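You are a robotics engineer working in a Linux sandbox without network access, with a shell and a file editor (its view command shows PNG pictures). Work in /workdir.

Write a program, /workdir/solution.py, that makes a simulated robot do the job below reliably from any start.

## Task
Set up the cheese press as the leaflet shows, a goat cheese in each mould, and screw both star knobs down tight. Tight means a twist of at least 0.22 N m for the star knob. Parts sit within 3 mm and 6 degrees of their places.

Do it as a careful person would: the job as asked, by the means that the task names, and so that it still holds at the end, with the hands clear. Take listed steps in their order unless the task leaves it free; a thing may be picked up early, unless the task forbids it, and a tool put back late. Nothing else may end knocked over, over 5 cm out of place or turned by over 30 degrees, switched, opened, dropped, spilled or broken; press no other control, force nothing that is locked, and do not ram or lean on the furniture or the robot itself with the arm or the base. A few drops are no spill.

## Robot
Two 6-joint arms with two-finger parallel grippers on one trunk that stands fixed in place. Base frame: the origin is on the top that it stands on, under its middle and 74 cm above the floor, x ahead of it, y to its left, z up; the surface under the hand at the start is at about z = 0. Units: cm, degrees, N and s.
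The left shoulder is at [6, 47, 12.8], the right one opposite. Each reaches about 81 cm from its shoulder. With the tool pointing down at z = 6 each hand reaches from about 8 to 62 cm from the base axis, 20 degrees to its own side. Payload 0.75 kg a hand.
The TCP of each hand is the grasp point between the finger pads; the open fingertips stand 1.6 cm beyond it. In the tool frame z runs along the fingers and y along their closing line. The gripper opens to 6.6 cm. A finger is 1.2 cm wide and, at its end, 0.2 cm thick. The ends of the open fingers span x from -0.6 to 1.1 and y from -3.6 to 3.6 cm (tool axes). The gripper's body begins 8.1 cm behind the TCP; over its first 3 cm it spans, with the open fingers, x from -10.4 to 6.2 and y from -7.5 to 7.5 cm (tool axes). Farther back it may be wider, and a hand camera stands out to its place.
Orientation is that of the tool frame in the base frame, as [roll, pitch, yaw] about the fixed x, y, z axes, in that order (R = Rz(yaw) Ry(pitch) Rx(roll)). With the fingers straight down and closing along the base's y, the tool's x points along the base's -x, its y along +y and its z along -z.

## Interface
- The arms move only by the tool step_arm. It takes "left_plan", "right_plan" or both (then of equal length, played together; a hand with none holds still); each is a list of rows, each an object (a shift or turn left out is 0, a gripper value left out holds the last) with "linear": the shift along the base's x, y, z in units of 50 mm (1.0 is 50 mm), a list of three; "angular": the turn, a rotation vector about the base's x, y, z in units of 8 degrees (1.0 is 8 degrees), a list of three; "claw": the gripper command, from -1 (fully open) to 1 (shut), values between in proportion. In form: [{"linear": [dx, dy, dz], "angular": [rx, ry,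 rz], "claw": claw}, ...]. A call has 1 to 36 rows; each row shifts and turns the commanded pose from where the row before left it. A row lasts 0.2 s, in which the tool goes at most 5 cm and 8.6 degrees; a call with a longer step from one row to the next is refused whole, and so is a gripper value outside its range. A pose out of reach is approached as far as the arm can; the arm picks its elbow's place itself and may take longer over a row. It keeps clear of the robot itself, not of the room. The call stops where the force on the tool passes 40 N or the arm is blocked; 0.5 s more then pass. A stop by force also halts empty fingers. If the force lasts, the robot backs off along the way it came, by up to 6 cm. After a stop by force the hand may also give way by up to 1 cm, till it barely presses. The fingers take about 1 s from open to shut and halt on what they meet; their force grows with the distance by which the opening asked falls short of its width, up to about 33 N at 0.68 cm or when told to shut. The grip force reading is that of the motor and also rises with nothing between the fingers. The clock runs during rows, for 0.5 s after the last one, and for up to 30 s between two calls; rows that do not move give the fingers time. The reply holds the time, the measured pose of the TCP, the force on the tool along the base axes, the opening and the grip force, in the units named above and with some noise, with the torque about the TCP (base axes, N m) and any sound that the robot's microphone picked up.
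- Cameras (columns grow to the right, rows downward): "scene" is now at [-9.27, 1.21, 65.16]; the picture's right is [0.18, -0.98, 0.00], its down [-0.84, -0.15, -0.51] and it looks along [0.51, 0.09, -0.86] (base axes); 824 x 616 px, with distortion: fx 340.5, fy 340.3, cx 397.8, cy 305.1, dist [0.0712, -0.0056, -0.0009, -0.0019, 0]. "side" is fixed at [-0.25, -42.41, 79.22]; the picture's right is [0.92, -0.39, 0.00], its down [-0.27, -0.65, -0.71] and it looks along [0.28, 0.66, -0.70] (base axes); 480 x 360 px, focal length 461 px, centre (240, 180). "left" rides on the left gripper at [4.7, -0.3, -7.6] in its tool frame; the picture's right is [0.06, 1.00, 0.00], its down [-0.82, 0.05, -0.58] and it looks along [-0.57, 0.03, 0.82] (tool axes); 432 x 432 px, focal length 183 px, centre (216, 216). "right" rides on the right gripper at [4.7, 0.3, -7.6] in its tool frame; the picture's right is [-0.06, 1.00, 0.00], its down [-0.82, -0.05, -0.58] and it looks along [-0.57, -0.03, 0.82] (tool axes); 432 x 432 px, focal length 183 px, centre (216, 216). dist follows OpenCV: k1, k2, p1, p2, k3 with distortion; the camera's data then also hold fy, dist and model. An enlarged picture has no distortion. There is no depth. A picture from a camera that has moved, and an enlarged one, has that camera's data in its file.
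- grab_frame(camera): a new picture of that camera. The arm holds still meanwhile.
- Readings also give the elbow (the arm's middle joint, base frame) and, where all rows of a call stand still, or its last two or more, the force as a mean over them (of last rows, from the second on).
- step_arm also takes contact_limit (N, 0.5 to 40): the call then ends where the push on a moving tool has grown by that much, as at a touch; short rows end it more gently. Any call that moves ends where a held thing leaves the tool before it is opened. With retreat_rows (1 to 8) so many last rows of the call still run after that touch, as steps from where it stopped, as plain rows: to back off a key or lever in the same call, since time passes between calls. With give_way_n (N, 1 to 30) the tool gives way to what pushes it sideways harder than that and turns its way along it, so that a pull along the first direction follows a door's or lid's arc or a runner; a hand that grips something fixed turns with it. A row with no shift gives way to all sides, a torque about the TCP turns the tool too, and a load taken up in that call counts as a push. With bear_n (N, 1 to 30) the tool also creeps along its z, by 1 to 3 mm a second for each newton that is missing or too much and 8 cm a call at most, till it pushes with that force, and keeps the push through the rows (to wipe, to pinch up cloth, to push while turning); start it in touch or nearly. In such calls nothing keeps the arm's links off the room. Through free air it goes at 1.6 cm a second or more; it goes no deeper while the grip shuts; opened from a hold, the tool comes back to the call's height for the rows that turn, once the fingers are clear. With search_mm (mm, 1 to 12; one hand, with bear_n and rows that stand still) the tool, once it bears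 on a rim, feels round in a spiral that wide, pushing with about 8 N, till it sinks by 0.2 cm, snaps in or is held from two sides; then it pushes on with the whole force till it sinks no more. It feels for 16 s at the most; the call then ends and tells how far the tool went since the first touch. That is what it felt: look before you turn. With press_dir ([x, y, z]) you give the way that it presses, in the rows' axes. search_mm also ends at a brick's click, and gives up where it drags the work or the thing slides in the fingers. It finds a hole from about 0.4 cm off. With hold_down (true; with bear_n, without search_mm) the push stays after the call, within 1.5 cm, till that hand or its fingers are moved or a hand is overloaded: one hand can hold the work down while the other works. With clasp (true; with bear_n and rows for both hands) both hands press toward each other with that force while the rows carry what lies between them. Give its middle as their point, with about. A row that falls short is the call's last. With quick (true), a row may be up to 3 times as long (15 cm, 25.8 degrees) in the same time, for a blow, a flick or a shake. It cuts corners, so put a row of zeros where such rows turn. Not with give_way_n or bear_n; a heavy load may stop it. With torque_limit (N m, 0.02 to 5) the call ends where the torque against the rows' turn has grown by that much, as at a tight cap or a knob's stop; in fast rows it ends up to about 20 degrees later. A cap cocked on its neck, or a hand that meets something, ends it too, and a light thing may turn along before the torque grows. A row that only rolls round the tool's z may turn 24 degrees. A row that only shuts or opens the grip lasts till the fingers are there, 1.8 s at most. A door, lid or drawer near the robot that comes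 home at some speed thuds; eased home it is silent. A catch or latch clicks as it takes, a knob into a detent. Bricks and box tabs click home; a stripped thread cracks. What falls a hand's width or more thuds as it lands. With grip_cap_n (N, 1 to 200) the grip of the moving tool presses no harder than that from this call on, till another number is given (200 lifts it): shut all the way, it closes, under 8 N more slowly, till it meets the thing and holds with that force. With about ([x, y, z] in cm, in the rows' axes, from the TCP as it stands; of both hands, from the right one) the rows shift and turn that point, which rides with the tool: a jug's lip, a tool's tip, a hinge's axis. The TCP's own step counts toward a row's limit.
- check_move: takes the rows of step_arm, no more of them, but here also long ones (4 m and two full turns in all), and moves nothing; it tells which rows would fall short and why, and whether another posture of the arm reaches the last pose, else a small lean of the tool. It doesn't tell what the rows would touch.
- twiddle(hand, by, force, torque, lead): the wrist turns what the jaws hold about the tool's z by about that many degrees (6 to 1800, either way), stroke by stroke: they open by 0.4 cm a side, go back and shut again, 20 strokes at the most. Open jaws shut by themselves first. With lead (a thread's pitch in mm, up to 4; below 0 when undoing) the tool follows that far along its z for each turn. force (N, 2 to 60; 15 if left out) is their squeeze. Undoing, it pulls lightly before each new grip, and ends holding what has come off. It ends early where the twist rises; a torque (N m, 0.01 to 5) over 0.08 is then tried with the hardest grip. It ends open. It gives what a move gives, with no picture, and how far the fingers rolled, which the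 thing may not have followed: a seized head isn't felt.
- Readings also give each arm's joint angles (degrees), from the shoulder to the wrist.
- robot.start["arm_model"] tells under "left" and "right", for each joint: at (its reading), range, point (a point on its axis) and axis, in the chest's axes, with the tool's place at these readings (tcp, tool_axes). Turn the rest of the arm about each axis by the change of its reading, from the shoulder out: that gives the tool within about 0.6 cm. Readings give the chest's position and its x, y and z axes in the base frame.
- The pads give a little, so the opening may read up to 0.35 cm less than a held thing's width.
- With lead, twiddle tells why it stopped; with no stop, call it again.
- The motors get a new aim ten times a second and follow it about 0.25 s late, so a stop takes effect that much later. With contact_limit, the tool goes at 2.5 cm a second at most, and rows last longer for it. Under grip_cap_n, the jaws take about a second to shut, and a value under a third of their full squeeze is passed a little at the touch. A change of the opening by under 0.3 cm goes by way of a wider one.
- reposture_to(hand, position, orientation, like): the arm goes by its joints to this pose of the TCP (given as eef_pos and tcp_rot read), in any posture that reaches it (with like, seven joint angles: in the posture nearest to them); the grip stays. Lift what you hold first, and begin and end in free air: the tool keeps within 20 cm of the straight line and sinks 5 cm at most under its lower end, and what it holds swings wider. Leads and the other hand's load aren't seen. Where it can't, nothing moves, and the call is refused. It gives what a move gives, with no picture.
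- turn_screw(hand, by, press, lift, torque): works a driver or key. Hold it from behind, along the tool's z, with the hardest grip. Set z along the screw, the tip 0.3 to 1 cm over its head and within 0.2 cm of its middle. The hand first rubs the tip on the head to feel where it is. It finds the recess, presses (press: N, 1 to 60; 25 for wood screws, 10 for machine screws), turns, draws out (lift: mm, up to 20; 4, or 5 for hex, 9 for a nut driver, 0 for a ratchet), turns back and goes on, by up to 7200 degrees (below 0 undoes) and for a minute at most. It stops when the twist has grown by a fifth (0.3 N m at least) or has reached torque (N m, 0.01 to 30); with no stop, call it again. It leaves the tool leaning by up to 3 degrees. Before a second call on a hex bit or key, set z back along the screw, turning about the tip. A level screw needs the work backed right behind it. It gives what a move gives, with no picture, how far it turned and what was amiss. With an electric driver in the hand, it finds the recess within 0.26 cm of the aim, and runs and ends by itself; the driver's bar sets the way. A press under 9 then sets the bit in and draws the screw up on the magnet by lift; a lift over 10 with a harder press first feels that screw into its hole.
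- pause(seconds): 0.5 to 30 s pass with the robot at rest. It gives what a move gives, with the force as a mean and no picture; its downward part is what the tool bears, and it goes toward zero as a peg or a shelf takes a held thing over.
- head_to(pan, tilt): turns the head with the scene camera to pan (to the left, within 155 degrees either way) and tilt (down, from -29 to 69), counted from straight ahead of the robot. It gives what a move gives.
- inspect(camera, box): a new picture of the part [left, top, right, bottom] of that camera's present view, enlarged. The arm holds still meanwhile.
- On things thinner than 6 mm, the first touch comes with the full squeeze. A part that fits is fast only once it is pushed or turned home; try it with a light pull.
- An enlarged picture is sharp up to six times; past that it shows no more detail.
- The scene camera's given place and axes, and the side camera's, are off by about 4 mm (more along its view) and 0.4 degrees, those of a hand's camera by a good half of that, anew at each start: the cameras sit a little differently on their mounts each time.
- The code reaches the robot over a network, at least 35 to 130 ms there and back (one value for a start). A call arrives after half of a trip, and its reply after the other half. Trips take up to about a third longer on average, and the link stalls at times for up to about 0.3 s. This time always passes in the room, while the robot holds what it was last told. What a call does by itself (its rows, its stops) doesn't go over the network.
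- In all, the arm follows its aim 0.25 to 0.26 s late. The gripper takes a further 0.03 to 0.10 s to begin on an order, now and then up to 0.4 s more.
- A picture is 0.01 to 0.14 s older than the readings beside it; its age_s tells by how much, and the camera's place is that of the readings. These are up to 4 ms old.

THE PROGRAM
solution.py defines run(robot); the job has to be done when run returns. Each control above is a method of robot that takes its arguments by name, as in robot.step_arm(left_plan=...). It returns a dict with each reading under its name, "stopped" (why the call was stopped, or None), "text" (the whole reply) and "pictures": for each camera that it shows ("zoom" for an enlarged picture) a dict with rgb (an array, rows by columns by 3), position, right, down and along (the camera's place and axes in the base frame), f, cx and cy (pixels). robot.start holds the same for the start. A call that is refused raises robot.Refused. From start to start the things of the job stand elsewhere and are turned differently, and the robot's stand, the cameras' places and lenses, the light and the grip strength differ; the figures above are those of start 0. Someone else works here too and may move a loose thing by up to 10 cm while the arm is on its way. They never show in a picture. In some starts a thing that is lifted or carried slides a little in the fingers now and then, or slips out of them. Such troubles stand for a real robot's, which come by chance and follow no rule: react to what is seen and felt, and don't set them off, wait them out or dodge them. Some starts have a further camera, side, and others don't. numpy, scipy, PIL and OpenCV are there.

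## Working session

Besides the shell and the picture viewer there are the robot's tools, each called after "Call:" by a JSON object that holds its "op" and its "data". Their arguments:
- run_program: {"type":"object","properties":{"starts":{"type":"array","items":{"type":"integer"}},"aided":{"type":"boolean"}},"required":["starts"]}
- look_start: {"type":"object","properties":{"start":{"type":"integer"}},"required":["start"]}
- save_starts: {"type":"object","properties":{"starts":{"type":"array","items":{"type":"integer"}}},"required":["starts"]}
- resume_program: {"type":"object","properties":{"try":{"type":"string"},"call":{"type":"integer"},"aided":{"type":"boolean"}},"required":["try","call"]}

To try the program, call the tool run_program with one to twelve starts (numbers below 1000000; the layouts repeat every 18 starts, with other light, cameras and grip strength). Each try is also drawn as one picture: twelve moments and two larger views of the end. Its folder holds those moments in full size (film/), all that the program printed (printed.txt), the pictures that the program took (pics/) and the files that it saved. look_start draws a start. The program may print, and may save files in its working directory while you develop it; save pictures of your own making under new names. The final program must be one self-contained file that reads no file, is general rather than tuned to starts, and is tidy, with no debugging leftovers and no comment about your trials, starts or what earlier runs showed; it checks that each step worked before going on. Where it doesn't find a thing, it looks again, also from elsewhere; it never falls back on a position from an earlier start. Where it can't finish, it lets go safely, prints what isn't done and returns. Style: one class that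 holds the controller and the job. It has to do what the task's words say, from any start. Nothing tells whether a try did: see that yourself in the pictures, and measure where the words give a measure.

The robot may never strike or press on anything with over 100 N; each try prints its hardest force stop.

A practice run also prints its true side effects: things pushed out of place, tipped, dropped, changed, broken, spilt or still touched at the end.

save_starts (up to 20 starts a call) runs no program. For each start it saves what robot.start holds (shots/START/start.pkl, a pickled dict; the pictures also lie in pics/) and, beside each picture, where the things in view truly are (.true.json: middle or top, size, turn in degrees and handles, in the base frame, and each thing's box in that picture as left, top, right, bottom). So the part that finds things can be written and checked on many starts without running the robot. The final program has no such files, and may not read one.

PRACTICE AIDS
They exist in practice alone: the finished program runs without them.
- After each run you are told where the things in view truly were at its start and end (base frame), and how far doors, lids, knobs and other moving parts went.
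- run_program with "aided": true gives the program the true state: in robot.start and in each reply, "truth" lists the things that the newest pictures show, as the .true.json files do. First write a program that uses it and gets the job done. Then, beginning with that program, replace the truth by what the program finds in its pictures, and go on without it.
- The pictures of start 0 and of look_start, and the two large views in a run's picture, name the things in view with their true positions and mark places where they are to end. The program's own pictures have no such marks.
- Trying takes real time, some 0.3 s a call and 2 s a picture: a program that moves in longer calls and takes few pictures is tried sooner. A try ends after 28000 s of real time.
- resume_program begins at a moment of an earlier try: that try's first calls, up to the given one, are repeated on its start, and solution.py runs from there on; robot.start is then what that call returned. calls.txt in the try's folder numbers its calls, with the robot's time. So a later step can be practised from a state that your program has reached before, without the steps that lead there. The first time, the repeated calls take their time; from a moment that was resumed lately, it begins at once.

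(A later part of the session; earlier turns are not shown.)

Call:
{"op": "run_program", "data": {"starts": [248,249,250,251,252,253,254,255,256,257,258,259], "aided": false}}

```text
start 248: the program ran to its end; ended at 1376 s after 1284 calls; force stops 0; side effects: none; picture: runs/031_start248/film.png
truly, at the start (base frame, cm): press base middle [21.9, 1.3, 9.4], turned -87.0 degrees; drain plate middle [33.6, -1.4, 1.5], turned -86.0 degrees; cheese mould middle [10.9, 25.5, 2.8], turned -115.0 degrees; goat cheese middle [15.0, 36.4, 3.1], turned -90.0 degrees; follower middle [20.6, 49.2, 2.0], turned -66.0 degrees; cheese mould middle [20.2, 22.4, 2.8], turned -98.0 degrees; goat cheese middle [23.0, 36.3, 3.1], turned -90.0 degrees; follower middle [28.9, 46.9, 2.0], turned -120.0 degrees; cheese mould middle [35.1, 25.5, 2.8], turned -86.0 degrees; goat cheese middle [31.0, 36.3, 3.1], turned -90.0 degrees; follower middle [42.8, 47.6, 2.0], turned -121.0 degrees; press bar middle [46.3, 4.0, 0.8], turned -87.0 degrees; spring collar middle [31.6, -19.2, 0.4], turned -119.0 degrees; spring collar middle [40.7, 1.2, 0.4], turned -87.0 degrees; spring middle [38.9, 14.8, 1.8], turned -86.0 degrees; spring collar middle [40.7, -6.3, 0.4], turned -84.0 degrees
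truly, at the end (base frame, cm): press base middle [21.9, 1.3, 9.4], turned -90.0 degrees; drain plate middle [21.9, 1.2, 3.8], turned -90.0 degrees; cheese mould middle [21.9, -5.4, 5.5], turned -85.0 degrees; goat cheese middle [21.8, 7.7, 5.0], turned -147.0 degrees; follower middle [21.9, 7.7, 8.9], turned 177.0 degrees; cheese mould middle [21.9, 7.7, 5.5], turned -128.0 degrees; goat cheese middle [21.8, -5.6, 5.0], turned -134.0 degrees; follower middle [21.8, -5.3, 8.9], turned 167.0 degrees; cheese mould middle [21.9, 1.2, 5.5], turned -113.0 degrees; goat cheese middle [22.0, 1.1, 5.0], turned -104.0 degrees; follower middle [21.9, 1.2, 8.9], turned 135.0 degrees; press bar middle [21.9, 1.4, 11.7], turned -90.0 degrees; spring collar middle [22.0, -12.2, 12.9], turned -45.0 degrees; spring collar middle [21.9, 14.9, 17.3], turned -97.0 degrees; spring middle [21.9, -12.2, 15.1], turned -99.0 degrees; spring collar middle [21.9, -12.3, 17.3], turned -67.0 degrees
Trouble: the plate is not where it was.

start 249: the program ran to its end; ended at 1254 s after 1286 calls; force stops 0; side effects: none; picture: runs/031_start249/film.png
truly, at the start (base frame, cm): press base middle [20.2, 5.6, 9.4], turned -82.0 degrees; drain plate middle [34.1, -1.0, 1.5], turned -93.0 degrees; cheese mould middle [20.7, 27.0, 2.8], turned -86.0 degrees; goat cheese middle [17.2, 35.9, 3.1], turned -90.0 degrees; follower middle [21.6, 50.0, 2.0], turned -77.0 degrees; cheese mould middle [28.2, 27.3, 2.8], turned -95.0 degrees; goat cheese middle [25.2, 36.0, 3.1], turned -90.0 degrees; follower middle [29.9, 45.3, 2.0], turned -106.0 degrees; cheese mould middle [38.6, 25.8, 2.8], turned -93.0 degrees; goat cheese middle [33.2, 36.0, 3.1], turned -90.0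 degrees; follower middle [37.1, 49.3, 2.0], turned -70.0 degrees; press bar middle [45.7, 4.3, 0.8], turned -90.0 degrees; spring collar middle [35.2, -16.9, 0.4], turned -91.0 degrees; spring collar middle [40.9, 2.5, 0.4], turned -90.0 degrees; spring middle [41.0, 13.7, 1.8], turned -99.0 degrees; spring collar middle [40.9, -3.4, 0.4], turned -93.0 degrees
truly, at the end (base frame, cm): press base middle [20.2, 5.6, 9.4], turned -83.0 degrees; drain plate middle [20.2, 5.6, 3.8], turned -82.0 degrees; cheese mould middle [21.0, -0.9, 5.5], turned -108.0 degrees; goat cheese middle [19.5, 12.1, 5.0], turned -97.0 degrees; follower middle [19.3, 12.1, 8.9], turned -145.0 degrees; cheese mould middle [20.3, 5.6, 5.5], turned -117.0 degrees; goat cheese middle [20.4, 5.5, 5.0], turned -123.0 degrees; follower middle [20.3, 5.5, 8.9], turned -172.0 degrees; cheese mould middle [19.4, 12.1, 5.5], turned -115.0 degrees; goat cheese middle [21.1, -1.0, 5.0], turned -146.0 degrees; follower middle [21.0, -0.8, 8.9], turned -140.0 degrees; press bar middle [20.3, 5.6, 11.7], turned -82.0 degrees; spring collar middle [22.0, -7.8, 12.9], turned -55.0 degrees; spring collar middle [18.5, 19.0, 17.3], turned -112.0 degrees; spring middle [21.9, -7.8, 15.1], turned -106.0 degrees; spring collar middle [22.0, -7.9, 17.3], turned -41.0 degrees

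start 250: the program ran to its end; ended at 1546 s after 1593 calls; force stops 0; side effects: none; picture: runs/031_start250/film.png
truly, at the start (base frame, cm): press base middle [21.7, 3.9, 9.4], turned -98.0 degrees; drain plate middle [38.7, 2.5, 1.5], turned -86.0 degrees; cheese mould middle [21.0, 26.9, 2.8], turned -69.0 degrees; goat cheese middle [25.5, 36.0, 3.1], turned -90.0 degrees; follower middle [21.4, 46.6, 2.0], turned -94.0 degrees; cheese mould middle [33.9, 26.3, 2.8], turned -85.0 degrees; goat cheese middle [33.5, 36.0, 3.1], turned -90.0 degrees; follower middle [30.3, 46.1, 2.0], turned -88.0 degrees; cheese mould middle [44.3, 25.8, 2.8], turned -120.0 degrees; goat cheese middle [41.5, 36.0, 3.1], turned -90.0 degrees; follower middle [51.7, 33.4, 2.0], turned -81.0 degrees; press bar middle [52.0, 4.5, 0.8], turned -90.0 degrees; spring collar middle [38.5, -21.1, 0.4], turned -74.0 degrees; spring collar middle [46.0, 3.4, 0.4], turned -104.0 degrees; spring middle [45.1, 13.3, 1.8], turned -86.0 degrees; spring collar middle [36.5, -13.4, 0.4], turned -101.0 degrees
truly, at the end (base frame, cm): press base middle [20.8, 3.7, 9.4], turned -96.0 degrees; drain plate middle [20.8, 3.7, 3.8], turned -96.0 degrees; cheese mould middle [21.5, 10.3, 5.5], turned -90.0 degrees; goat cheese middle [20.1, -3.0, 5.0], turned -123.0 degrees; follower middle [20.8, 3.7, 8.9], turned -161.0 degrees; cheese mould middle [20.8, 3.8, 5.5], turned -120.0 degrees; goat cheese middle [21.4, 10.3, 5.0], turned -140.0 degrees; follower middle [20.1, -2.8, 8.9], turned -155.0 degrees; cheese mould middle [20.1, -2.8, 5.5], turned -140.0 degrees; goat cheese middle [20.7, 3.9, 5.0], turned -146.0 degrees; follower middle [21.6, 10.3, 8.9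], turned -119.0 degrees; press bar middle [20.8, 3.8, 11.7], turned -96.0 degrees; spring collar middle [19.3, -9.8, 17.3], turned -28.0 degrees; spring collar middle [22.2, 17.1, 17.3], turned -117.0 degrees; spring middle [22.3, 17.1, 15.1], turned -66.0 degrees; spring collar middle [19.4, -9.7, 12.9], turned -73.0 degrees
Trouble: the follower is not where it was.
Trouble: the bar did not go into its place.

start 251: the program ran to its end; ended at 1304 s after 1263 calls; force stops 0; side effects: none; picture: runs/031_start251/film.png
truly, at the start (base frame, cm): press base middle [22.6, 0.8, 9.4], turned -91.0 degrees; drain plate middle [34.0, -1.6, 1.5], turned -88.0 degrees; cheese mould middle [21.2, 21.8, 2.8], turned -90.0 degrees; goat cheese middle [21.4, 35.6, 3.1], turned -88.0 degrees; follower middle [20.4, 49.4, 2.0], turned -114.0 degrees; cheese mould middle [28.5, 26.2, 2.8], turned -82.0 degrees; goat cheese middle [29.4, 35.9, 3.1], turned -88.0 degrees; follower middle [27.6, 47.5, 2.0], turned -88.0 degrees; cheese mould middle [41.1, 25.1, 2.8], turned -83.0 degrees; goat cheese middle [37.4, 36.3, 3.1], turned -88.0 degrees; follower middle [34.4, 50.6, 2.0], turned -86.0 degrees; press bar middle [47.0, 4.5, 0.8], turned -90.0 degrees; spring collar middle [33.5, -18.4, 0.4], turned -109.0 degrees; spring collar middle [41.2, 3.6, 0.4], turned -80.0 degrees; spring middle [30.9, 20.2, 1.8], turned -60.0 degrees; spring collar middle [41.8, -1.1, 0.4], turned -91.0 degrees
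truly, at the end (base frame, cm): press base middle [22.8, 0.8, 9.4], turned -89.0 degrees; drain plate middle [22.9, 0.9, 3.9], turned -89.0 degrees; cheese mould middle [23.0, -5.7, 5.5], turned -134.0 degrees; goat cheese middle [22.8, -5.8, 5.0], turned -130.0 degrees; follower middle [22.9, -5.8, 8.9], turned 37.0 degrees; cheese mould middle [22.9, 0.9, 5.5], turned -156.0 degrees; goat cheese middle [23.1, 0.9, 5.0], turned -131.0 degrees; follower middle [22.6, 7.5, 8.9], turned -139.0 degrees; cheese mould middle [22.7, 7.5, 5.5], turned -111.0 degrees; goat cheese middle [22.6, 7.5, 5.0], turned -131.0 degrees; follower middle [22.9, 0.8, 8.9], turned -148.0 degrees; press bar middle [22.8, 0.7, 11.7], turned -89.0 degrees; spring collar middle [23.0, -12.6, 12.9], turned -67.0 degrees; spring collar middle [22.5, 14.3, 17.3], turned -78.0 degrees; spring middle [22.5, 14.4, 15.1], turned -104.0 degrees; spring collar middle [23.0, -12.7, 17.3], turned -67.0 degrees
Trouble: the follower is not where it was.

start 252: the program ran to its end; ended at 1247 s after 1217 calls; force stops 0; side effects: none; picture: runs/031_start252/film.png
truly, at the start (base frame, cm): press base middle [19.7, 5.5, 9.4], turned -80.0 degrees; drain plate middle [34.2, -1.7, 1.5], turned -90.0 degrees; cheese mould middle [10.8, 29.1, 2.8], turned -74.0 degrees; goat cheese middle [22.7, 36.6, 3.1], turned -92.0 degrees; follower middle [20.2, 46.2, 2.0], turned -99.0 degrees; cheese mould middle [28.9, 26.7, 2.8], turned -84.0 degrees; goat cheese middle [30.7, 36.4, 3.1], turned -92.0 degrees; follower middle [27.7, 45.9, 2.0], turned -78.0 degrees; cheese mould middle [36.3, 24.8, 2.8], turned -91.0 degrees; goat cheese middle [38.7, 36.2, 3.1], turned -92.0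 degrees; follower middle [38.7, 47.2, 2.0], turned -85.0 degrees; press bar middle [46.3, 4.5, 0.8], turned -92.0 degrees; spring collar middle [38.2, -16.7, 0.4], turned -108.0 degrees; spring collar middle [40.7, 3.9, 0.4], turned -96.0 degrees; spring middle [37.2, 16.7, 1.8], turned -79.0 degrees; spring collar middle [40.9, -1.2, 0.4], turned -99.0 degrees
truly, at the end (base frame, cm): press base middle [21.1, 4.9, 9.4], turned -84.0 degrees; drain plate middle [21.1, 4.8, 3.9], turned -84.0 degrees; cheese mould middle [20.4, 11.4, 5.5], turned -39.0 degrees; goat cheese middle [21.8, -1.6, 5.0], turned -145.0 degrees; follower middle [20.5, 11.3, 8.9], turned -172.0 degrees; cheese mould middle [21.7, -1.7, 5.5], turned -79.0 degrees; goat cheese middle [20.5, 11.4, 5.0], turned -115.0 degrees; follower middle [21.1, 4.8, 8.9], turned -146.0 degrees; cheese mould middle [21.1, 4.8, 5.5], turned -115.0 degrees; goat cheese middle [21.1, 4.8, 5.0], turned -149.0 degrees; follower middle [21.8, -1.7, 8.9], turned -168.0 degrees; press bar middle [21.1, 4.9, 11.7], turned -84.0 degrees; spring collar middle [22.6, -8.6, 12.9], turned -61.0 degrees; spring collar middle [19.6, 18.3, 17.3], turned -138.0 degrees; spring middle [19.6, 18.2, 15.1], turned -103.0 degrees; spring collar middle [22.6, -8.6, 17.3], turned -62.0 degrees
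Trouble: the spring has slipped out of the fingers.
Trouble: the spring is not where it was.

start 253: the program ran to its end; ended at 1173 s after 1195 calls; force stops 0; side effects: none; picture: runs/031_start253/film.png
truly, at the start (base frame, cm): press base middle [20.8, 1.6, 9.4], turned -95.0 degrees; drain plate middle [33.8, -5.1, 1.5], turned -86.0 degrees; cheese mould middle [17.3, 22.6, 2.8], turned -89.0 degrees; goat cheese middle [19.7, 36.2, 3.1], turned -90.0 degrees; follower middle [21.6, 49.6, 2.0], turned -101.0 degrees; cheese mould middle [25.3, 26.8, 2.8], turned -93.0 degrees; goat cheese middle [27.7, 36.2, 3.1], turned -90.0 degrees; follower middle [29.0, 45.4, 2.0], turned -72.0 degrees; cheese mould middle [32.9, 26.3, 2.8], turned -111.0 degrees; goat cheese middle [35.7, 36.1, 3.1], turned -90.0 degrees; follower middle [40.9, 45.9, 2.0], turned -103.0 degrees; press bar middle [46.3, 4.1, 0.8], turned -92.0 degrees; spring collar middle [40.5, -10.1, 0.4], turned -92.0 degrees; spring collar middle [40.9, 3.0, 0.4], turned -84.0 degrees; spring middle [35.2, 17.3, 1.8], turned -68.0 degrees; spring collar middle [40.7, -2.9, 0.4], turned -85.0 degrees
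truly, at the end (base frame, cm): press base middle [20.4, 2.0, 9.4], turned -95.0 degrees; drain plate middle [20.4, 1.9, 3.9], turned -95.0 degrees; cheese mould middle [21.1, 8.6, 5.5], turned -60.0 degrees; goat cheese middle [21.2, 8.5, 5.0], turned -121.0 degrees; follower middle [21.1, 8.5, 8.9], turned -180.0 degrees; cheese mould middle [20.4, 2.0, 5.5], turned -98.0 degrees; goat cheese middle [20.4, 2.0, 5.0], turned -122.0 degrees; follower middle [20.3, 2.0, 8.9], turned -152.0 degrees; cheese mould middle [19.8, -4.6, 5.5], turned -131.0 degrees; goat cheese middle [19.9, -4.5, 5.0], turned -160.0 degrees; follower middle [19.9, -4.7, 8.9], turned 176.0 degrees; press bar middle [20.5, 2.0, 11.7], turned -95.0 degrees; spring collar middle [19.3, -11.5, 12.9], turned -36.0 degrees; spring collar middle [21.5, 15.5, 17.3], turned -89.0 degrees; spring middle [19.3, -11.6, 15.1], turned -73.0 degrees; spring collar middle [19.3, -11.6, 17.3], turned -62.0 degrees

start 254: the program ran to its end; ended at 1157 s after 1153 calls; force stops 0; side effects: none; picture: runs/031_start254/film.png
truly, at the start (base frame, cm): press base middle [17.2, 5.8, 9.4], turned -80.0 degrees; drain plate middle [33.3, -4.4, 1.5], turned -85.0 degrees; cheese mould middle [15.6, 30.3, 2.8], turned -112.0 degrees; goat cheese middle [26.9, 35.2, 3.1], turned -87.0 degrees; follower middle [20.3, 46.5, 2.0], turned -92.0 degrees; cheese mould middle [28.0, 26.6, 2.8], turned -90.0 degrees; goat cheese middle [34.9, 35.7, 3.1], turned -87.0 degrees; follower middle [30.2, 47.5, 2.0], turned -96.0 degrees; cheese mould middle [37.6, 26.1, 2.8], turned -86.0 degrees; goat cheese middle [42.9, 36.1, 3.1], turned -87.0 degrees; follower middle [37.4, 47.7, 2.0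], turned -67.0 degrees; press bar middle [46.2, 5.4, 0.8], turned -89.0 degrees; spring collar middle [40.8, -9.3, 0.4], turned -109.0 degrees; spring collar middle [40.7, 3.2, 0.4], turned -69.0 degrees; spring middle [37.9, 14.8, 1.8], turned -103.0 degrees; spring collar middle [40.9, -3.5, 0.4], turned -90.0 degrees
truly, at the end (base frame, cm): press base middle [16.7, 5.9, 9.4], turned -83.0 degrees; drain plate middle [16.8, 5.9, 3.8], turned -83.0 degrees; cheese mould middle [17.6, -0.5, 5.5], turned -90.0 degrees; goat cheese middle [16.8, 5.9, 5.0], turned -138.0 degrees; follower middle [16.0, 12.6, 8.9], turned -146.0 degrees; cheese mould middle [16.0, 12.6, 5.5], turned -98.0 degrees; goat cheese middle [15.9, 12.4, 5.0], turned -130.0 degrees; follower middle [16.8, 6.1, 8.9], turned 180.0 degrees; cheese mould middle [16.7, 6.0, 5.5], turned -106.0 degrees; goat cheese middle [17.6, -0.7, 5.0], turned -140.0 degrees; follower middle [17.6, -0.5, 8.9], turned 179.0 degrees; press bar middle [16.7, 6.0, 11.7], turned -83.0 degrees; spring collar middle [18.4, -7.4, 12.9], turned -88.0 degrees; spring collar middle [15.0, 19.4, 17.3], turned -91.0 degrees; spring middle [18.4, -7.5, 15.1], turned -111.0 degrees; spring collar middle [18.4, -7.4, 17.3], turned -53.0 degrees
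Trouble: the plate is not where it was.

start 255: the program ran to its end; ended at 1284 s after 1245 calls; force stops 0; side effects: none; picture: runs/031_start255/film.png
truly, at the start (base frame, cm): press base middle [17.5, 4.7, 9.4], turned -108.0 degrees; drain plate middle [33.5, 0.4, 1.5], turned -87.0 degrees; cheese mould middle [18.3, 26.1, 2.8], turned -88.0 degrees; goat cheese middle [20.5, 36.0, 3.1], turned -90.0 degrees; follower middle [19.9, 45.3, 2.0], turned -52.0 degrees; cheese mould middle [26.3, 27.0, 2.8], turned -85.0 degrees; goat cheese middle [28.5, 36.0, 3.1], turned -90.0 degrees; follower middle [30.0, 47.2, 2.0], turned -87.0 degrees; cheese mould middle [36.3, 26.1, 2.8], turned -96.0 degrees; goat cheese middle [36.5, 36.0, 3.1], turned -90.0 degrees; follower middle [39.5, 49.0, 2.0], turned -112.0 degrees; press bar middle [46.8, 1.9, 0.8], turned -90.0 degrees; spring collar middle [37.3, -15.2, 0.4], turned -95.0 degrees; spring collar middle [41.4, 3.4, 0.4], turned -99.0 degrees; spring middle [40.3, 15.5, 1.8], turned -86.0 degrees; spring collar middle [41.1, -2.6, 0.4], turned -104.0 degrees
truly, at the end (base frame, cm): press base middle [17.7, 4.8, 9.4], turned -108.0 degrees; drain plate middle [17.6, 4.8, 3.9], turned -109.0 degrees; cheese mould middle [19.7, 11.0, 5.5], turned -138.0 degrees; goat cheese middle [19.5, 10.9, 5.0], turned -124.0 degrees; follower middle [19.7, 11.0, 8.9], turned -102.0 degrees; cheese mould middle [17.6, 4.9, 5.5], turned -133.0 degrees; goat cheese middle [15.4, -1.2, 5.0], turned -138.0 degrees; follower middle [15.5, -1.3, 8.9], turned -165.0 degrees; cheese mould middle [15.5, -1.4, 5.5], turned -129.0 degrees; goat cheese middle [17.6, 4.9, 5.0], turned -157.0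 degrees; follower middle [17.5, 4.9, 8.9], turned 170.0 degrees; press bar middle [17.7, 4.9, 11.7], turned -108.0 degrees; spring collar middle [13.5, -8.0, 12.9], turned -69.0 degrees; spring collar middle [21.9, 17.7, 17.3], turned -132.0 degrees; spring middle [21.9, 17.6, 15.1], turned -41.0 degrees; spring collar middle [13.4, -8.0, 17.3], turned -55.0 degrees
Trouble: the spring is not where it was.
Trouble: the knob has turned in the fingers.

start 256: the program ran to its end; ended at 1228 s after 1264 calls; force stops 0; side effects: none; picture: runs/031_start256/film.png
truly, at the start (base frame, cm): press base middle [17.6, 2.6, 9.4], turned -87.0 degrees; drain plate middle [30.7, -5.6, 1.5], turned -88.0 degrees; cheese mould middle [17.7, 23.5, 2.8], turned -83.0 degrees; goat cheese middle [18.0, 35.8, 3.1], turned -91.0 degrees; follower middle [20.8, 48.4, 2.0], turned -82.0 degrees; cheese mould middle [28.9, 26.3, 2.8], turned -83.0 degrees; goat cheese middle [26.0, 35.7, 3.1], turned -91.0 degrees; follower middle [28.6, 44.8, 2.0], turned -118.0 degrees; cheese mould middle [36.5, 26.6, 2.8], turned -90.0 degrees; goat cheese middle [34.0, 35.5, 3.1], turned -91.0 degrees; follower middle [40.2, 45.2, 2.0], turned -82.0 degrees; press bar middle [46.7, 4.1, 0.8], turned -89.0 degrees; spring collar middle [38.7, -12.9, 0.4], turned -113.0 degrees; spring collar middle [39.4, 1.5, 0.4], turned -110.0 degrees; spring middle [37.2, 17.8, 1.8], turned -102.0 degrees; spring collar middle [41.2, -6.3, 0.4], turned -98.0 degrees
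truly, at the end (base frame, cm): press base middle [17.3, 2.7, 9.4], turned -88.0 degrees; drain plate middle [17.3, 2.7, 3.9], turned -87.0 degrees; cheese mould middle [17.1, 9.2, 5.5], turned -7.0 degrees; goat cheese middle [17.1, 2.7, 5.0], turned -120.0 degrees; follower middle [17.0, 9.2, 8.9], turned -138.0 degrees; cheese mould middle [17.7, -3.9, 5.5], turned -77.0 degrees; goat cheese middle [17.8, -4.0, 5.0], turned -118.0 degrees; follower middle [17.3, 2.7, 8.9], turned 172.0 degrees; cheese mould middle [17.3, 2.7, 5.5], turned -118.0 degrees; goat cheese middle [17.2, 9.3, 5.0], turned -136.0 degrees; follower middle [17.7, -4.0, 8.9], turned -153.0 degrees; press bar middle [17.2, 2.7, 11.7], turned -88.0 degrees; spring collar middle [17.8, -10.8, 12.9], turned -65.0 degrees; spring collar middle [16.8, 16.1, 17.3], turned -124.0 degrees; spring middle [16.7, 16.3, 15.1], turned -131.0 degrees; spring collar middle [17.8, -10.9, 17.3], turned -82.0 degrees
Trouble: the collar is not where it was.

start 257: the program ran to its end; ended at 1376 s after 1285 calls; force stops 0; side effects: none; picture: runs/031_start257/film.png
truly, at the start (base frame, cm): press base middle [19.4, 1.6, 9.4], turned -83.0 degrees; drain plate middle [33.5, -1.3, 1.5], turned -88.0 degrees; cheese mould middle [17.0, 25.5, 2.8], turned -123.0 degrees; goat cheese middle [20.5, 36.0, 3.1], turned -90.0 degrees; follower middle [22.0, 46.2, 2.0], turned -89.0 degrees; cheese mould middle [28.4, 27.0, 2.8], turned -77.0 degrees; goat cheese middle [28.5, 36.0, 3.1], turned -90.0 degrees; follower middle [29.7, 45.6, 2.0], turned -88.0 degrees; cheese mould middle [35.8, 22.5, 2.8], turned -88.0 degrees; goat cheese middle [36.5, 36.0, 3.1], turned -90.0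 degrees; follower middle [46.9, 42.8, 2.0], turned -88.0 degrees; press bar middle [46.0, -2.2, 0.8], turned -89.0 degrees; spring collar middle [34.1, -20.5, 0.4], turned -120.0 degrees; spring collar middle [40.8, 3.3, 0.4], turned -90.0 degrees; spring middle [39.5, 12.7, 1.8], turned -98.0 degrees; spring collar middle [40.6, -3.5, 0.4], turned -94.0 degrees
truly, at the end (base frame, cm): press base middle [19.2, 1.6, 9.4], turned -84.0 degrees; drain plate middle [19.2, 1.7, 3.8], turned -85.0 degrees; cheese mould middle [18.6, 8.3, 5.5], turned -134.0 degrees; goat cheese middle [18.6, 8.2, 5.0], turned -101.0 degrees; follower middle [19.3, 1.7, 8.9], turned -172.0 degrees; cheese mould middle [19.6, -4.7, 5.5], turned -72.0 degrees; goat cheese middle [19.1, 1.7, 5.0], turned -152.0 degrees; follower middle [19.7, -4.7, 8.9], turned -171.0 degrees; cheese mould middle [19.2, 1.7, 5.5], turned -98.0 degrees; goat cheese middle [19.5, -4.7, 5.0], turned -171.0 degrees; follower middle [18.5, 8.4, 8.9], turned -142.0 degrees; press bar middle [19.2, 1.6, 11.7], turned -85.0 degrees; spring collar middle [20.5, -11.8, 12.9], turned -69.0 degrees; spring collar middle [17.9, 15.1, 17.3], turned -101.0 degrees; spring middle [17.9, 15.2, 15.1], turned -137.0 degrees; spring collar middle [20.5, -11.8, 17.3], turned -103.0 degrees
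Trouble: the cheese is not where it was.
Trouble: the cheese has slipped out of the fingers.

start 258: the program ran to its end; ended at 1180 s after 1184 calls; force stops 0; side effects: none; picture: runs/031_start258/film.png
truly, at the start (base frame, cm): press base middle [17.4, 5.9, 9.4], turned -89.0 degrees; drain plate middle [32.9, 2.2, 1.5], turned -100.0 degrees; cheese mould middle [18.2, 26.3, 2.8], turned -87.0 degrees; goat cheese middle [20.6, 35.1, 3.1], turned -88.0 degrees; follower middle [19.4, 44.6, 2.0], turned -109.0 degrees; cheese mould middle [29.2, 26.1, 2.8], turned -84.0 degrees; goat cheese middle [28.6, 35.4, 3.1], turned -88.0 degrees; follower middle [28.5, 45.4, 2.0], turned -113.0 degrees; cheese mould middle [36.5, 26.6, 2.8], turned -90.0 degrees; goat cheese middle [36.6, 35.6, 3.1], turned -88.0 degrees; follower middle [47.6, 41.1, 2.0], turned -103.0 degrees; press bar middle [46.1, -0.6, 0.8], turned -90.0 degrees; spring collar middle [34.5, -20.8, 0.4], turned -65.0 degrees; spring collar middle [40.9, 2.5, 0.4], turned -90.0 degrees; spring middle [40.5, 15.4, 1.8], turned -94.0 degrees; spring collar middle [40.8, -5.4, 0.4], turned -88.0 degrees
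truly, at the end (base frame, cm): press base middle [18.0, 6.0, 9.4], turned -90.0 degrees; drain plate middle [18.0, 6.0, 3.9], turned -90.0 degrees; cheese mould middle [18.0, 12.7, 5.5], turned -87.0 degrees; goat cheese middle [18.0, 12.8, 5.0], turned -105.0 degrees; follower middle [18.0, 12.6, 8.9], turned -170.0 degrees; cheese mould middle [18.0, -0.5, 5.5], turned -101.0 degrees; goat cheese middle [17.9, -0.7, 5.0], turned -116.0 degrees; follower middle [18.0, -0.5, 8.9], turned 144.0 degrees; cheese mould middle [18.0, 6.1, 5.5], turned -120.0 degrees; goat cheese middle [17.9, 6.1, 5.0], turned -152.0 degrees; follower middle [17.9, 6.1, 8.9], turned 180.0 degrees; press bar middle [17.9, 6.1, 11.7], turned -90.0 degrees; spring collar middle [18.0, -7.5, 12.9], turned -22.0 degrees; spring collar middle [18.0, 19.6, 17.3], turned -137.0 degrees; spring middle [18.0, -7.6, 15.1], turned -66.0 degrees; spring collar middle [17.9, -7.6, 17.3], turned -28.0 degrees

start 259: the program ran to its end; ended at 1286 s after 1179 calls; force stops 0; side effects: none; picture: runs/031_start259/film.png
truly, at the start (base frame, cm): press base middle [18.1, 4.7, 9.4], turned -103.0 degrees; drain plate middle [33.2, 1.6, 1.5], turned -95.0 degrees; cheese mould middle [14.7, 26.8, 2.8], turned -104.0 degrees; goat cheese middle [24.2, 35.5, 3.1], turned -87.0 degrees; follower middle [14.8, 35.8, 2.0], turned -77.0 degrees; cheese mould middle [29.1, 26.3, 2.8], turned -93.0 degrees; goat cheese middle [32.2, 35.9, 3.1], turned -87.0 degrees; follower middle [20.5, 47.0, 2.0], turned -90.0 degrees; cheese mould middle [39.8, 26.3, 2.8], turned -98.0 degrees; goat cheese middle [40.2, 36.4, 3.1], turned -87.0 degrees; follower middle [36.3, 46.6,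 2.0], turned -76.0 degrees; press bar middle [47.0, 4.5, 0.8], turned -90.0 degrees; spring collar middle [39.3, -15.7, 0.4], turned -73.0 degrees; spring collar middle [40.5, 3.2, 0.4], turned -86.0 degrees; spring middle [36.8, 17.4, 1.8], turned -119.0 degrees; spring collar middle [41.5, -6.1, 0.4], turned -78.0 degrees
truly, at the end (base frame, cm): press base middle [18.0, 3.9, 9.4], turned -104.0 degrees; drain plate middle [18.0, 3.9, 3.9], turned -103.0 degrees; cheese mould middle [19.5, 10.4, 5.5], turned -87.0 degrees; goat cheese middle [16.4, -2.4, 5.0], turned -129.0 degrees; follower middle [19.5, 10.4, 8.9], turned -106.0 degrees; cheese mould middle [17.9, 3.9, 5.5], turned -120.0 degrees; goat cheese middle [19.6, 10.5, 5.0], turned -147.0 degrees; follower middle [18.0, 3.9, 8.9], turned -164.0 degrees; cheese mould middle [16.5, -2.4, 5.5], turned -127.0 degrees; goat cheese middle [17.9, 4.1, 5.0], turned -145.0 degrees; follower middle [16.5, -2.4, 8.9], turned -150.0 degrees; press bar middle [18.0, 4.0, 11.7], turned -103.0 degrees; spring collar middle [14.9, -9.2, 12.9], turned -36.0 degrees; spring collar middle [21.1, 17.1, 17.3], turned -85.0 degrees; spring middle [14.9, -9.2, 15.1], turned -127.0 degrees; spring collar middle [14.8, -9.3, 17.3], turned -29.0 degrees
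```

```bash
cd /workdir; cat > end031.txt <<'EOF'
248 press base middle [21.9, 1.3, 9.4], turned -90.0 degrees; drain plate middle [21.9, 1.2, 3.8], turned -90.0 degrees; cheese mould middle [21.9, -5.4, 5.5], turned -85.0 degrees; goat cheese middle [21.8, 7.7, 5.0], turned -147.0 degrees; follower middle [21.9, 7.7, 8.9], turned 177.0 degrees; cheese mould middle [21.9, 7.7, 5.5], turned -128.0 degrees; goat cheese middle [21.8, -5.6, 5.0], turned -134.0 degrees; follower middle [21.8, -5.3, 8.9], turned 167.0 degrees; cheese mould middle [21.9, 1.2, 5.5], turned -113.0 degrees; goat cheese middle [22.0, 1.1, 5.0], turned -104.0 degrees; follower middle [21.9, 1.2, 8.9], turned 135.0 degrees; press bar middle [21.9, 1.4, 11.7], turned -90.0 degrees; spring collar middle [22.0, -12.2, 12.9], turned -45.0 degrees; spring collar middle [21.9, 14.9, 17.3], turned -97.0 degrees; spring middle [21.9, -12.2, 15.1], turned -99.0 degrees; spring collar middle [21.9, -12.3, 17.3], turned -67.0 degrees
249 press base middle [20.2, 5.6, 9.4], turned -83.0 degrees; drain plate middle [20.2, 5.6, 3.8], turned -82.0 degrees; cheese mould middle [21.0, -0.9, 5.5], turned -108.0 degrees; goat cheese middle [19.5, 12.1, 5.0], turned -97.0 degrees; follower middle [19.3, 12.1, 8.9], turned -145.0 degrees; cheese mould middle [20.3, 5.6, 5.5], turned -117.0 degrees; goat cheese middle [20.4, 5.5, 5.0], turned -123.0 degrees; follower middle [20.3, 5.5, 8.9], turned -172.0 degrees; cheese mould middle [19.4, 12.1, 5.5], turned -115.0 degrees; goat cheese middle [21.1, -1.0, 5.0], turned -146.0 degrees; follower middle [21.0, -0.8, 8.9], turned -140.0 degrees; press bar middle [20.3, 5.6, 11.7], turned -82.0 degrees; spring collar middle [22.0, -7.8, 12.9], turned -55.0 degrees; spring collar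 middle [18.5, 19.0, 17.3], turned -112.0 degrees; spring middle [21.9, -7.8, 15.1], turned -106.0 degrees; spring collar middle [22.0, -7.9, 17.3], turned -41.0 degrees
250 press base middle [20.8, 3.7, 9.4], turned -96.0 degrees; drain plate middle [20.8, 3.7, 3.8], turned -96.0 degrees; cheese mould middle [21.5, 10.3, 5.5], turned -90.0 degrees; goat cheese middle [20.1, -3.0, 5.0], turned -123.0 degrees; follower middle [20.8, 3.7, 8.9], turned -161.0 degrees; cheese mould middle [20.8, 3.8, 5.5], turned -120.0 degrees; goat cheese middle [21.4, 10.3, 5.0], turned -140.0 degrees; follower middle [20.1, -2.8, 8.9], turned -155.0 degrees; cheese mould middle [20.1, -2.8, 5.5], turned -140.0 degrees; goat cheese middle [20.7, 3.9, 5.0], turned -146.0 degrees; follower middle [21.6, 10.3, 8.9], turned -119.0 degrees; press bar middle [20.8, 3.8, 11.7], turned -96.0 degrees; spring collar middle [19.3, -9.8, 17.3], turned -28.0 degrees; spring collar middle [22.2, 17.1, 17.3], turned -117.0 degrees; spring middle [22.3, 17.1, 15.1], turned -66.0 degrees; spring collar middle [19.4, -9.7, 12.9], turned -73.0 degrees
251 press base middle [22.8, 0.8, 9.4], turned -89.0 degrees; drain plate middle [22.9, 0.9, 3.9], turned -89.0 degrees; cheese mould middle [23.0, -5.7, 5.5], turned -134.0 degrees; goat cheese middle [22.8, -5.8, 5.0], turned -130.0 degrees; follower middle [22.9, -5.8, 8.9], turned 37.0 degrees; cheese mould middle [22.9, 0.9, 5.5], turned -156.0 degrees; goat cheese middle [23.1, 0.9, 5.0], turned -131.0 degrees; follower middle [22.6, 7.5, 8.9], turned -139.0 degrees; cheese mould middle [22.7, 7.5, 5.5], turned -111.0 degrees; goat cheese middle [22.6, 7.5, 5.0], turned -131.0 degrees; follower middle [22.9, 0.8, 8.9], turned -148.0 degrees; press bar middle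 [22.8, 0.7, 11.7], turned -89.0 degrees; spring collar middle [23.0, -12.6, 12.9], turned -67.0 degrees; spring collar middle [22.5, 14.3, 17.3], turned -78.0 degrees; spring middle [22.5, 14.4, 15.1], turned -104.0 degrees; spring collar middle [23.0, -12.7, 17.3], turned -67.0 degrees
252 press base middle [21.1, 4.9, 9.4], turned -84.0 degrees; drain plate middle [21.1, 4.8, 3.9], turned -84.0 degrees; cheese mould middle [20.4, 11.4, 5.5], turned -39.0 degrees; goat cheese middle [21.8, -1.6, 5.0], turned -145.0 degrees; follower middle [20.5, 11.3, 8.9], turned -172.0 degrees; cheese mould middle [21.7, -1.7, 5.5], turned -79.0 degrees; goat cheese middle [20.5, 11.4, 5.0], turned -115.0 degrees; follower middle [21.1, 4.8, 8.9], turned -146.0 degrees; cheese mould middle [21.1, 4.8, 5.5], turned -115.0 degrees; goat cheese middle [21.1, 4.8, 5.0], turned -149.0 degrees; follower middle [21.8, -1.7, 8.9], turned -168.0 degrees; press bar middle [21.1, 4.9, 11.7], turned -84.0 degrees; spring collar middle [22.6, -8.6, 12.9], turned -61.0 degrees; spring collar middle [19.6, 18.3, 17.3], turned -138.0 degrees; spring middle [19.6, 18.2, 15.1], turned -103.0 degrees; spring collar middle [22.6, -8.6, 17.3], turned -62.0 degrees
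253 press base middle [20.4, 2.0, 9.4], turned -95.0 degrees; drain plate middle [20.4, 1.9, 3.9], turned -95.0 degrees; cheese mould middle [21.1, 8.6, 5.5], turned -60.0 degrees; goat cheese middle [21.2, 8.5, 5.0], turned -121.0 degrees; follower middle [21.1, 8.5, 8.9], turned -180.0 degrees; cheese mould middle [20.4, 2.0, 5.5], turned -98.0 degrees; goat cheese middle [20.4, 2.0, 5.0], turned -122.0 degrees; follower middle [20.3, 2.0, 8.9], turned -152.0 degrees; cheese mould middle [19.8, -4.6, 5.5], turned -131.0 degrees; goat cheese middle [19.9, -4.5, 5.0], turned -160.0 degrees; follower middle [19.9, -4.7, 8.9], turned 176.0 degrees; press bar middle [20.5, 2.0, 11.7], turned -95.0 degrees; spring collar middle [19.3, -11.5, 12.9], turned -36.0 degrees; spring collar middle [21.5, 15.5, 17.3], turned -89.0 degrees; spring middle [19.3, -11.6, 15.1], turned -73.0 degrees; spring collar middle [19.3, -11.6, 17.3], turned -62.0 degrees
254 press base middle [16.7, 5.9, 9.4], turned -83.0 degrees; drain plate middle [16.8, 5.9, 3.8], turned -83.0 degrees; cheese mould middle [17.6, -0.5, 5.5], turned -90.0 degrees; goat cheese middle [16.8, 5.9, 5.0], turned -138.0 degrees; follower middle [16.0, 12.6, 8.9], turned -146.0 degrees; cheese mould middle [16.0, 12.6, 5.5], turned -98.0 degrees; goat cheese middle [15.9, 12.4, 5.0], turned -130.0 degrees; follower middle [16.8, 6.1, 8.9], turned 180.0 degrees; cheese mould middle [16.7, 6.0, 5.5], turned -106.0 degrees; goat cheese middle [17.6, -0.7, 5.0], turned -140.0 degrees; follower middle [17.6, -0.5, 8.9], turned 179.0 degrees; press bar middle [16.7, 6.0, 11.7], turned -83.0 degrees; spring collar middle [18.4, -7.4, 12.9], turned -88.0 degrees; spring collar middle [15.0, 19.4, 17.3], turned -91.0 degrees;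 spring middle [18.4, -7.5, 15.1], turned -111.0 degrees; spring collar middle [18.4, -7.4, 17.3], turned -53.0 degrees
255 press base middle [17.7, 4.8, 9.4], turned -108.0 degrees; drain plate middle [17.6, 4.8, 3.9], turned -109.0 degrees; cheese mould middle [19.7, 11.0, 5.5], turned -138.0 degrees; goat cheese middle [19.5, 10.9, 5.0], turned -124.0 degrees; follower middle [19.7, 11.0, 8.9], turned -102.0 degrees; cheese mould middle [17.6, 4.9, 5.5], turned -133.0 degrees; goat cheese middle [15.4, -1.2, 5.0], turned -138.0 degrees; follower middle [15.5, -1.3, 8.9], turned -165.0 degrees; cheese mould middle [15.5, -1.4, 5.5], turned -129.0 degrees; goat cheese middle [17.6, 4.9, 5.0], turned -157.0 degrees; follower middle [17.5, 4.9, 8.9], turned 170.0 degrees; press bar middle [17.7, 4.9, 11.7], turned -108.0 degrees; spring collar middle [13.5, -8.0, 12.9], turned -69.0 degrees; spring collar middle [21.9, 17.7, 17.3], turned -132.0 degrees; spring middle [21.9, 17.6, 15.1], turned -41.0 degrees; spring collar middle [13.4, -8.0, 17.3], turned -55.0 degrees
256 press base middle [17.3, 2.7, 9.4], turned -88.0 degrees; drain plate middle [17.3, 2.7, 3.9], turned -87.0 degrees; cheese mould middle [17.1, 9.2, 5.5], turned -7.0 degrees; goat cheese middle [17.1, 2.7, 5.0], turned -120.0 degrees; follower middle [17.0, 9.2, 8.9], turned -138.0 degrees; cheese mould middle [17.7, -3.9, 5.5], turned -77.0 degrees; goat cheese middle [17.8, -4.0, 5.0], turned -118.0 degrees; follower middle [17.3, 2.7, 8.9], turned 172.0 degrees; cheese mould middle [17.3, 2.7, 5.5], turned -118.0 degrees; goat cheese middle [17.2, 9.3, 5.0], turned -136.0 degrees; follower middle [17.7, -4.0, 8.9], turned -153.0 degrees; press bar middle [17.2, 2.7, 11.7], turned -88.0 degrees; spring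 collar middle [17.8, -10.8, 12.9], turned -65.0 degrees; spring collar middle [16.8, 16.1, 17.3], turned -124.0 degrees; spring middle [16.7, 16.3, 15.1], turned -131.0 degrees; spring collar middle [17.8, -10.9, 17.3], turned -82.0 degrees
257 press base middle [19.2, 1.6, 9.4], turned -84.0 degrees; drain plate middle [19.2, 1.7, 3.8], turned -85.0 degrees; cheese mould middle [18.6, 8.3, 5.5], turned -134.0 degrees; goat cheese middle [18.6, 8.2, 5.0], turned -101.0 degrees; follower middle [19.3, 1.7, 8.9], turned -172.0 degrees; cheese mould middle [19.6, -4.7, 5.5], turned -72.0 degrees; goat cheese middle [19.1, 1.7, 5.0], turned -152.0 degrees; follower middle [19.7, -4.7, 8.9], turned -171.0 degrees; cheese mould middle [19.2, 1.7, 5.5], turned -98.0 degrees; goat cheese middle [19.5, -4.7, 5.0], turned -171.0 degrees; follower middle [18.5, 8.4, 8.9], turned -142.0 degrees; press bar middle [19.2, 1.6, 11.7], turned -85.0 degrees; spring collar middle [20.5, -11.8, 12.9], turned -69.0 degrees; spring collar middle [17.9, 15.1, 17.3], turned -101.0 degrees; spring middle [17.9, 15.2, 15.1], turned -137.0 degrees; spring collar middle [20.5, -11.8, 17.3], turned -103.0 degrees
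258 press base middle [18.0, 6.0, 9.4], turned -90.0 degrees; drain plate middle [18.0, 6.0, 3.9], turned -90.0 degrees; cheese mould middle [18.0, 12.7, 5.5], turned -87.0 degrees; goat cheese middle [18.0, 12.8, 5.0], turned -105.0 degrees; follower middle [18.0, 12.6, 8.9], turned -170.0 degrees; cheese mould middle [18.0, -0.5, 5.5], turned -101.0 degrees; goat cheese middle [17.9, -0.7, 5.0], turned -116.0 degrees; follower middle [18.0, -0.5, 8.9], turned 144.0 degrees; cheese mould middle [18.0, 6.1, 5.5], turned -120.0 degrees; goat cheese middle [17.9, 6.1, 5.0], turned -152.0 degrees; follower middle [17.9, 6.1, 8.9], turned 180.0 degrees; press bar middle [17.9, 6.1, 11.7], turned -90.0 degrees; spring collar middle [18.0, -7.5, 12.9], turned -22.0 degrees; spring collar middle [18.0, 19.6, 17.3], turned -137.0 degrees; spring middle [18.0, -7.6, 15.1], turned -66.0 degrees; spring collar middle [17.9, -7.6, 17.3], turned -28.0 degrees
259 press base middle [18.0, 3.9, 9.4], turned -104.0 degrees; drain plate middle [18.0, 3.9, 3.9], turned -103.0 degrees; cheese mould middle [19.5, 10.4, 5.5], turned -87.0 degrees; goat cheese middle [16.4, -2.4, 5.0], turned -129.0 degrees; follower middle [19.5, 10.4, 8.9], turned -106.0 degrees; cheese mould middle [17.9, 3.9, 5.5], turned -120.0 degrees; goat cheese middle [19.6, 10.5, 5.0], turned -147.0 degrees; follower middle [18.0, 3.9, 8.9], turned -164.0 degrees; cheese mould middle [16.5, -2.4, 5.5], turned -127.0 degrees; goat cheese middle [17.9, 4.1, 5.0], turned -145.0 degrees; follower middle [16.5, -2.4, 8.9], turned -150.0 degrees; press bar middle [18.0, 4.0, 11.7], turned -103.0 degrees; spring collar middle [14.9, -9.2, 12.9], turned -36.0 degrees; spring collar middle [21.1, 17.1, 17.3], turned -85.0 degrees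; spring middle [14.9, -9.2, 15.1], turned -127.0 degrees; spring collar middle [14.8, -9.3, 17.3], turned -29.0 degrees
EOF
python3 t50.py end031.txt; ls runs/031_start248 runs/031_start248/film; tail -25 runs/031_start248/calls.txt | cut -c1-220; cat runs/031_start*/printed.txt | grep -c "Not done"
```

```text
248 pla 0.13 mou 0.23 0.13 0.13 che 0.25 0.25 0.35 fol 0.23 0.13 0.12
249 pla 0.03 mou 0.04 0.07 0.09 che 0.12 0.19 0.05 fol 0.10 0.12 0.17
250 pla 0.02 mou 0.02 0.08 0.04 che 0.11 0.21 0.16 fol 0.09 0.02 0.04
251 pla 0.16 mou 0.12 0.16 0.14 che 0.13 0.33 0.11 fol 0.13 0.11 0.01
252 pla 0.08 mou 0.05 0.08 0.13 che 0.14 0.08 0.08 fol 0.19 0.08 0.04
253 pla 0.10 mou 0.14 0.03 0.09 che 0.25 0.03 0.09 fol 0.16 0.13 0.11
254 pla 0.11 mou 0.17 0.05 0.12 che 0.10 0.11 0.12 fol 0.17 0.18 0.12
255 pla 0.10 mou 0.12 0.12 0.13 che 0.33 0.12 0.33 fol 0.12 0.21 0.19
256 pla 0.03 mou 0.12 0.03 0.18 che 0.19 0.17 0.29 fol 0.09 0.03 0.20
257 pla 0.08 mou 0.12 0.08 0.34 che 0.04 0.13 0.42 fol 0.22 0.13 0.28
258 pla 0.04 mou 0.07 0.08 0.08 che 0.17 0.10 0.14 fol 0.04 0.10 0.08
259 pla 0.03 mou 0.05 0.10 0.09 che 0.17 0.19 0.12 fol 0.05 0.03 0.09
('cheese', -1) mean [-0.02 -0.05] sd [0.16 0.15] max 0.42
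('cheese', 0) mean [ 0.01 -0.01] sd [0.11 0.14] max 0.33
('cheese', 1) mean [-0.02  0.03] sd [0.13 0.12] max 0.33
('cheese-parent', -1) mean [-0.06 -0.03] sd [0.13 0.1 ] max 0.22
('cheese-parent', 0) mean [-0.   -0.01] sd [0.08 0.11] max 0.20
('cheese-parent', 1) mean [-0.02 -0.01] sd [0.09 0.1 ] max 0.22
('follower', -1) mean [ 0.05 -0.01] sd [0.1  0.09] max 0.28
('follower', 0) mean [-0.01  0.  ] sd [0.07 0.09] max 0.21
('follower', 1) mean [-0.02  0.02] sd [0.12 0.08] max 0.23
('follower-parent', -1) mean [-0.    0.01] sd [0.07 0.07] max 0.14
('follower-parent', 0) mean [-0.02  0.  ] sd [0.05 0.07] max 0.14
('follower-parent', 1) mean [-0.01 -0.02] sd [0.06 0.07] max 0.14
('mould', -1) mean [ 0.05 -0.02] sd [0.09 0.11] max 0.34
('mould', 0) mean [0.01 0.  ] sd [0.07 0.06] max 0.16
('mould', 1) mean [-0.    0.04] sd [0.1  0.05] max 0.23
('mould-parent', -1) mean [ 0.07 -0.03] sd [0.06 0.08] max 0.29
('mould-parent', 0) mean [ 0.04 -0.01] sd [0.05 0.05] max 0.14
('mould-parent', 1) mean [0.02 0.02] sd [0.08 0.06] max 0.21
('plate', 0) mean [-0.02  0.01] sd [0.07 0.05] max 0.16
runs/031_start248:
calls.txt
film
film.png
pics
printed.txt
solution.py

runs/031_start248/film:
00_0s.png
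01_51s.png
02_84s.png
03_146s.png
04_228s.png
05_324s.png
06_497s.png
07_654s.png
08_805s.png
09_992s.png
10_1157s.png
11_1376s.png
1260 1337.1 s step_arm
1261 1338.2 s step_arm
1262 1339.0 s step_arm
1263 1339.8 s step_arm
1264 1340.0 s inspect
1265 1340.1 s inspect
1266 1341.6 s step_arm
1267 1342.8 s step_arm
1268 1343.0 s inspect
1269 1343.1 s inspect
1270 1345.5 s step_arm
1271 1346.3 s step_arm
1272 1347.2 s step_arm
1273 1348.0 s step_arm
1274 1349.9 s step_arm
1275 1351.1 s step_arm
1276 1352.3 s step_arm
1277 1353.3 s step_arm
1278 1354.4 s step_arm
1279 1357.1 s pause
1280 1358.3 s step_arm
1281 1359.6 s step_arm
1282 1365.5 s step_arm
1283 1373.5 s step_arm
1284 1376.1 s step_arm
0
```

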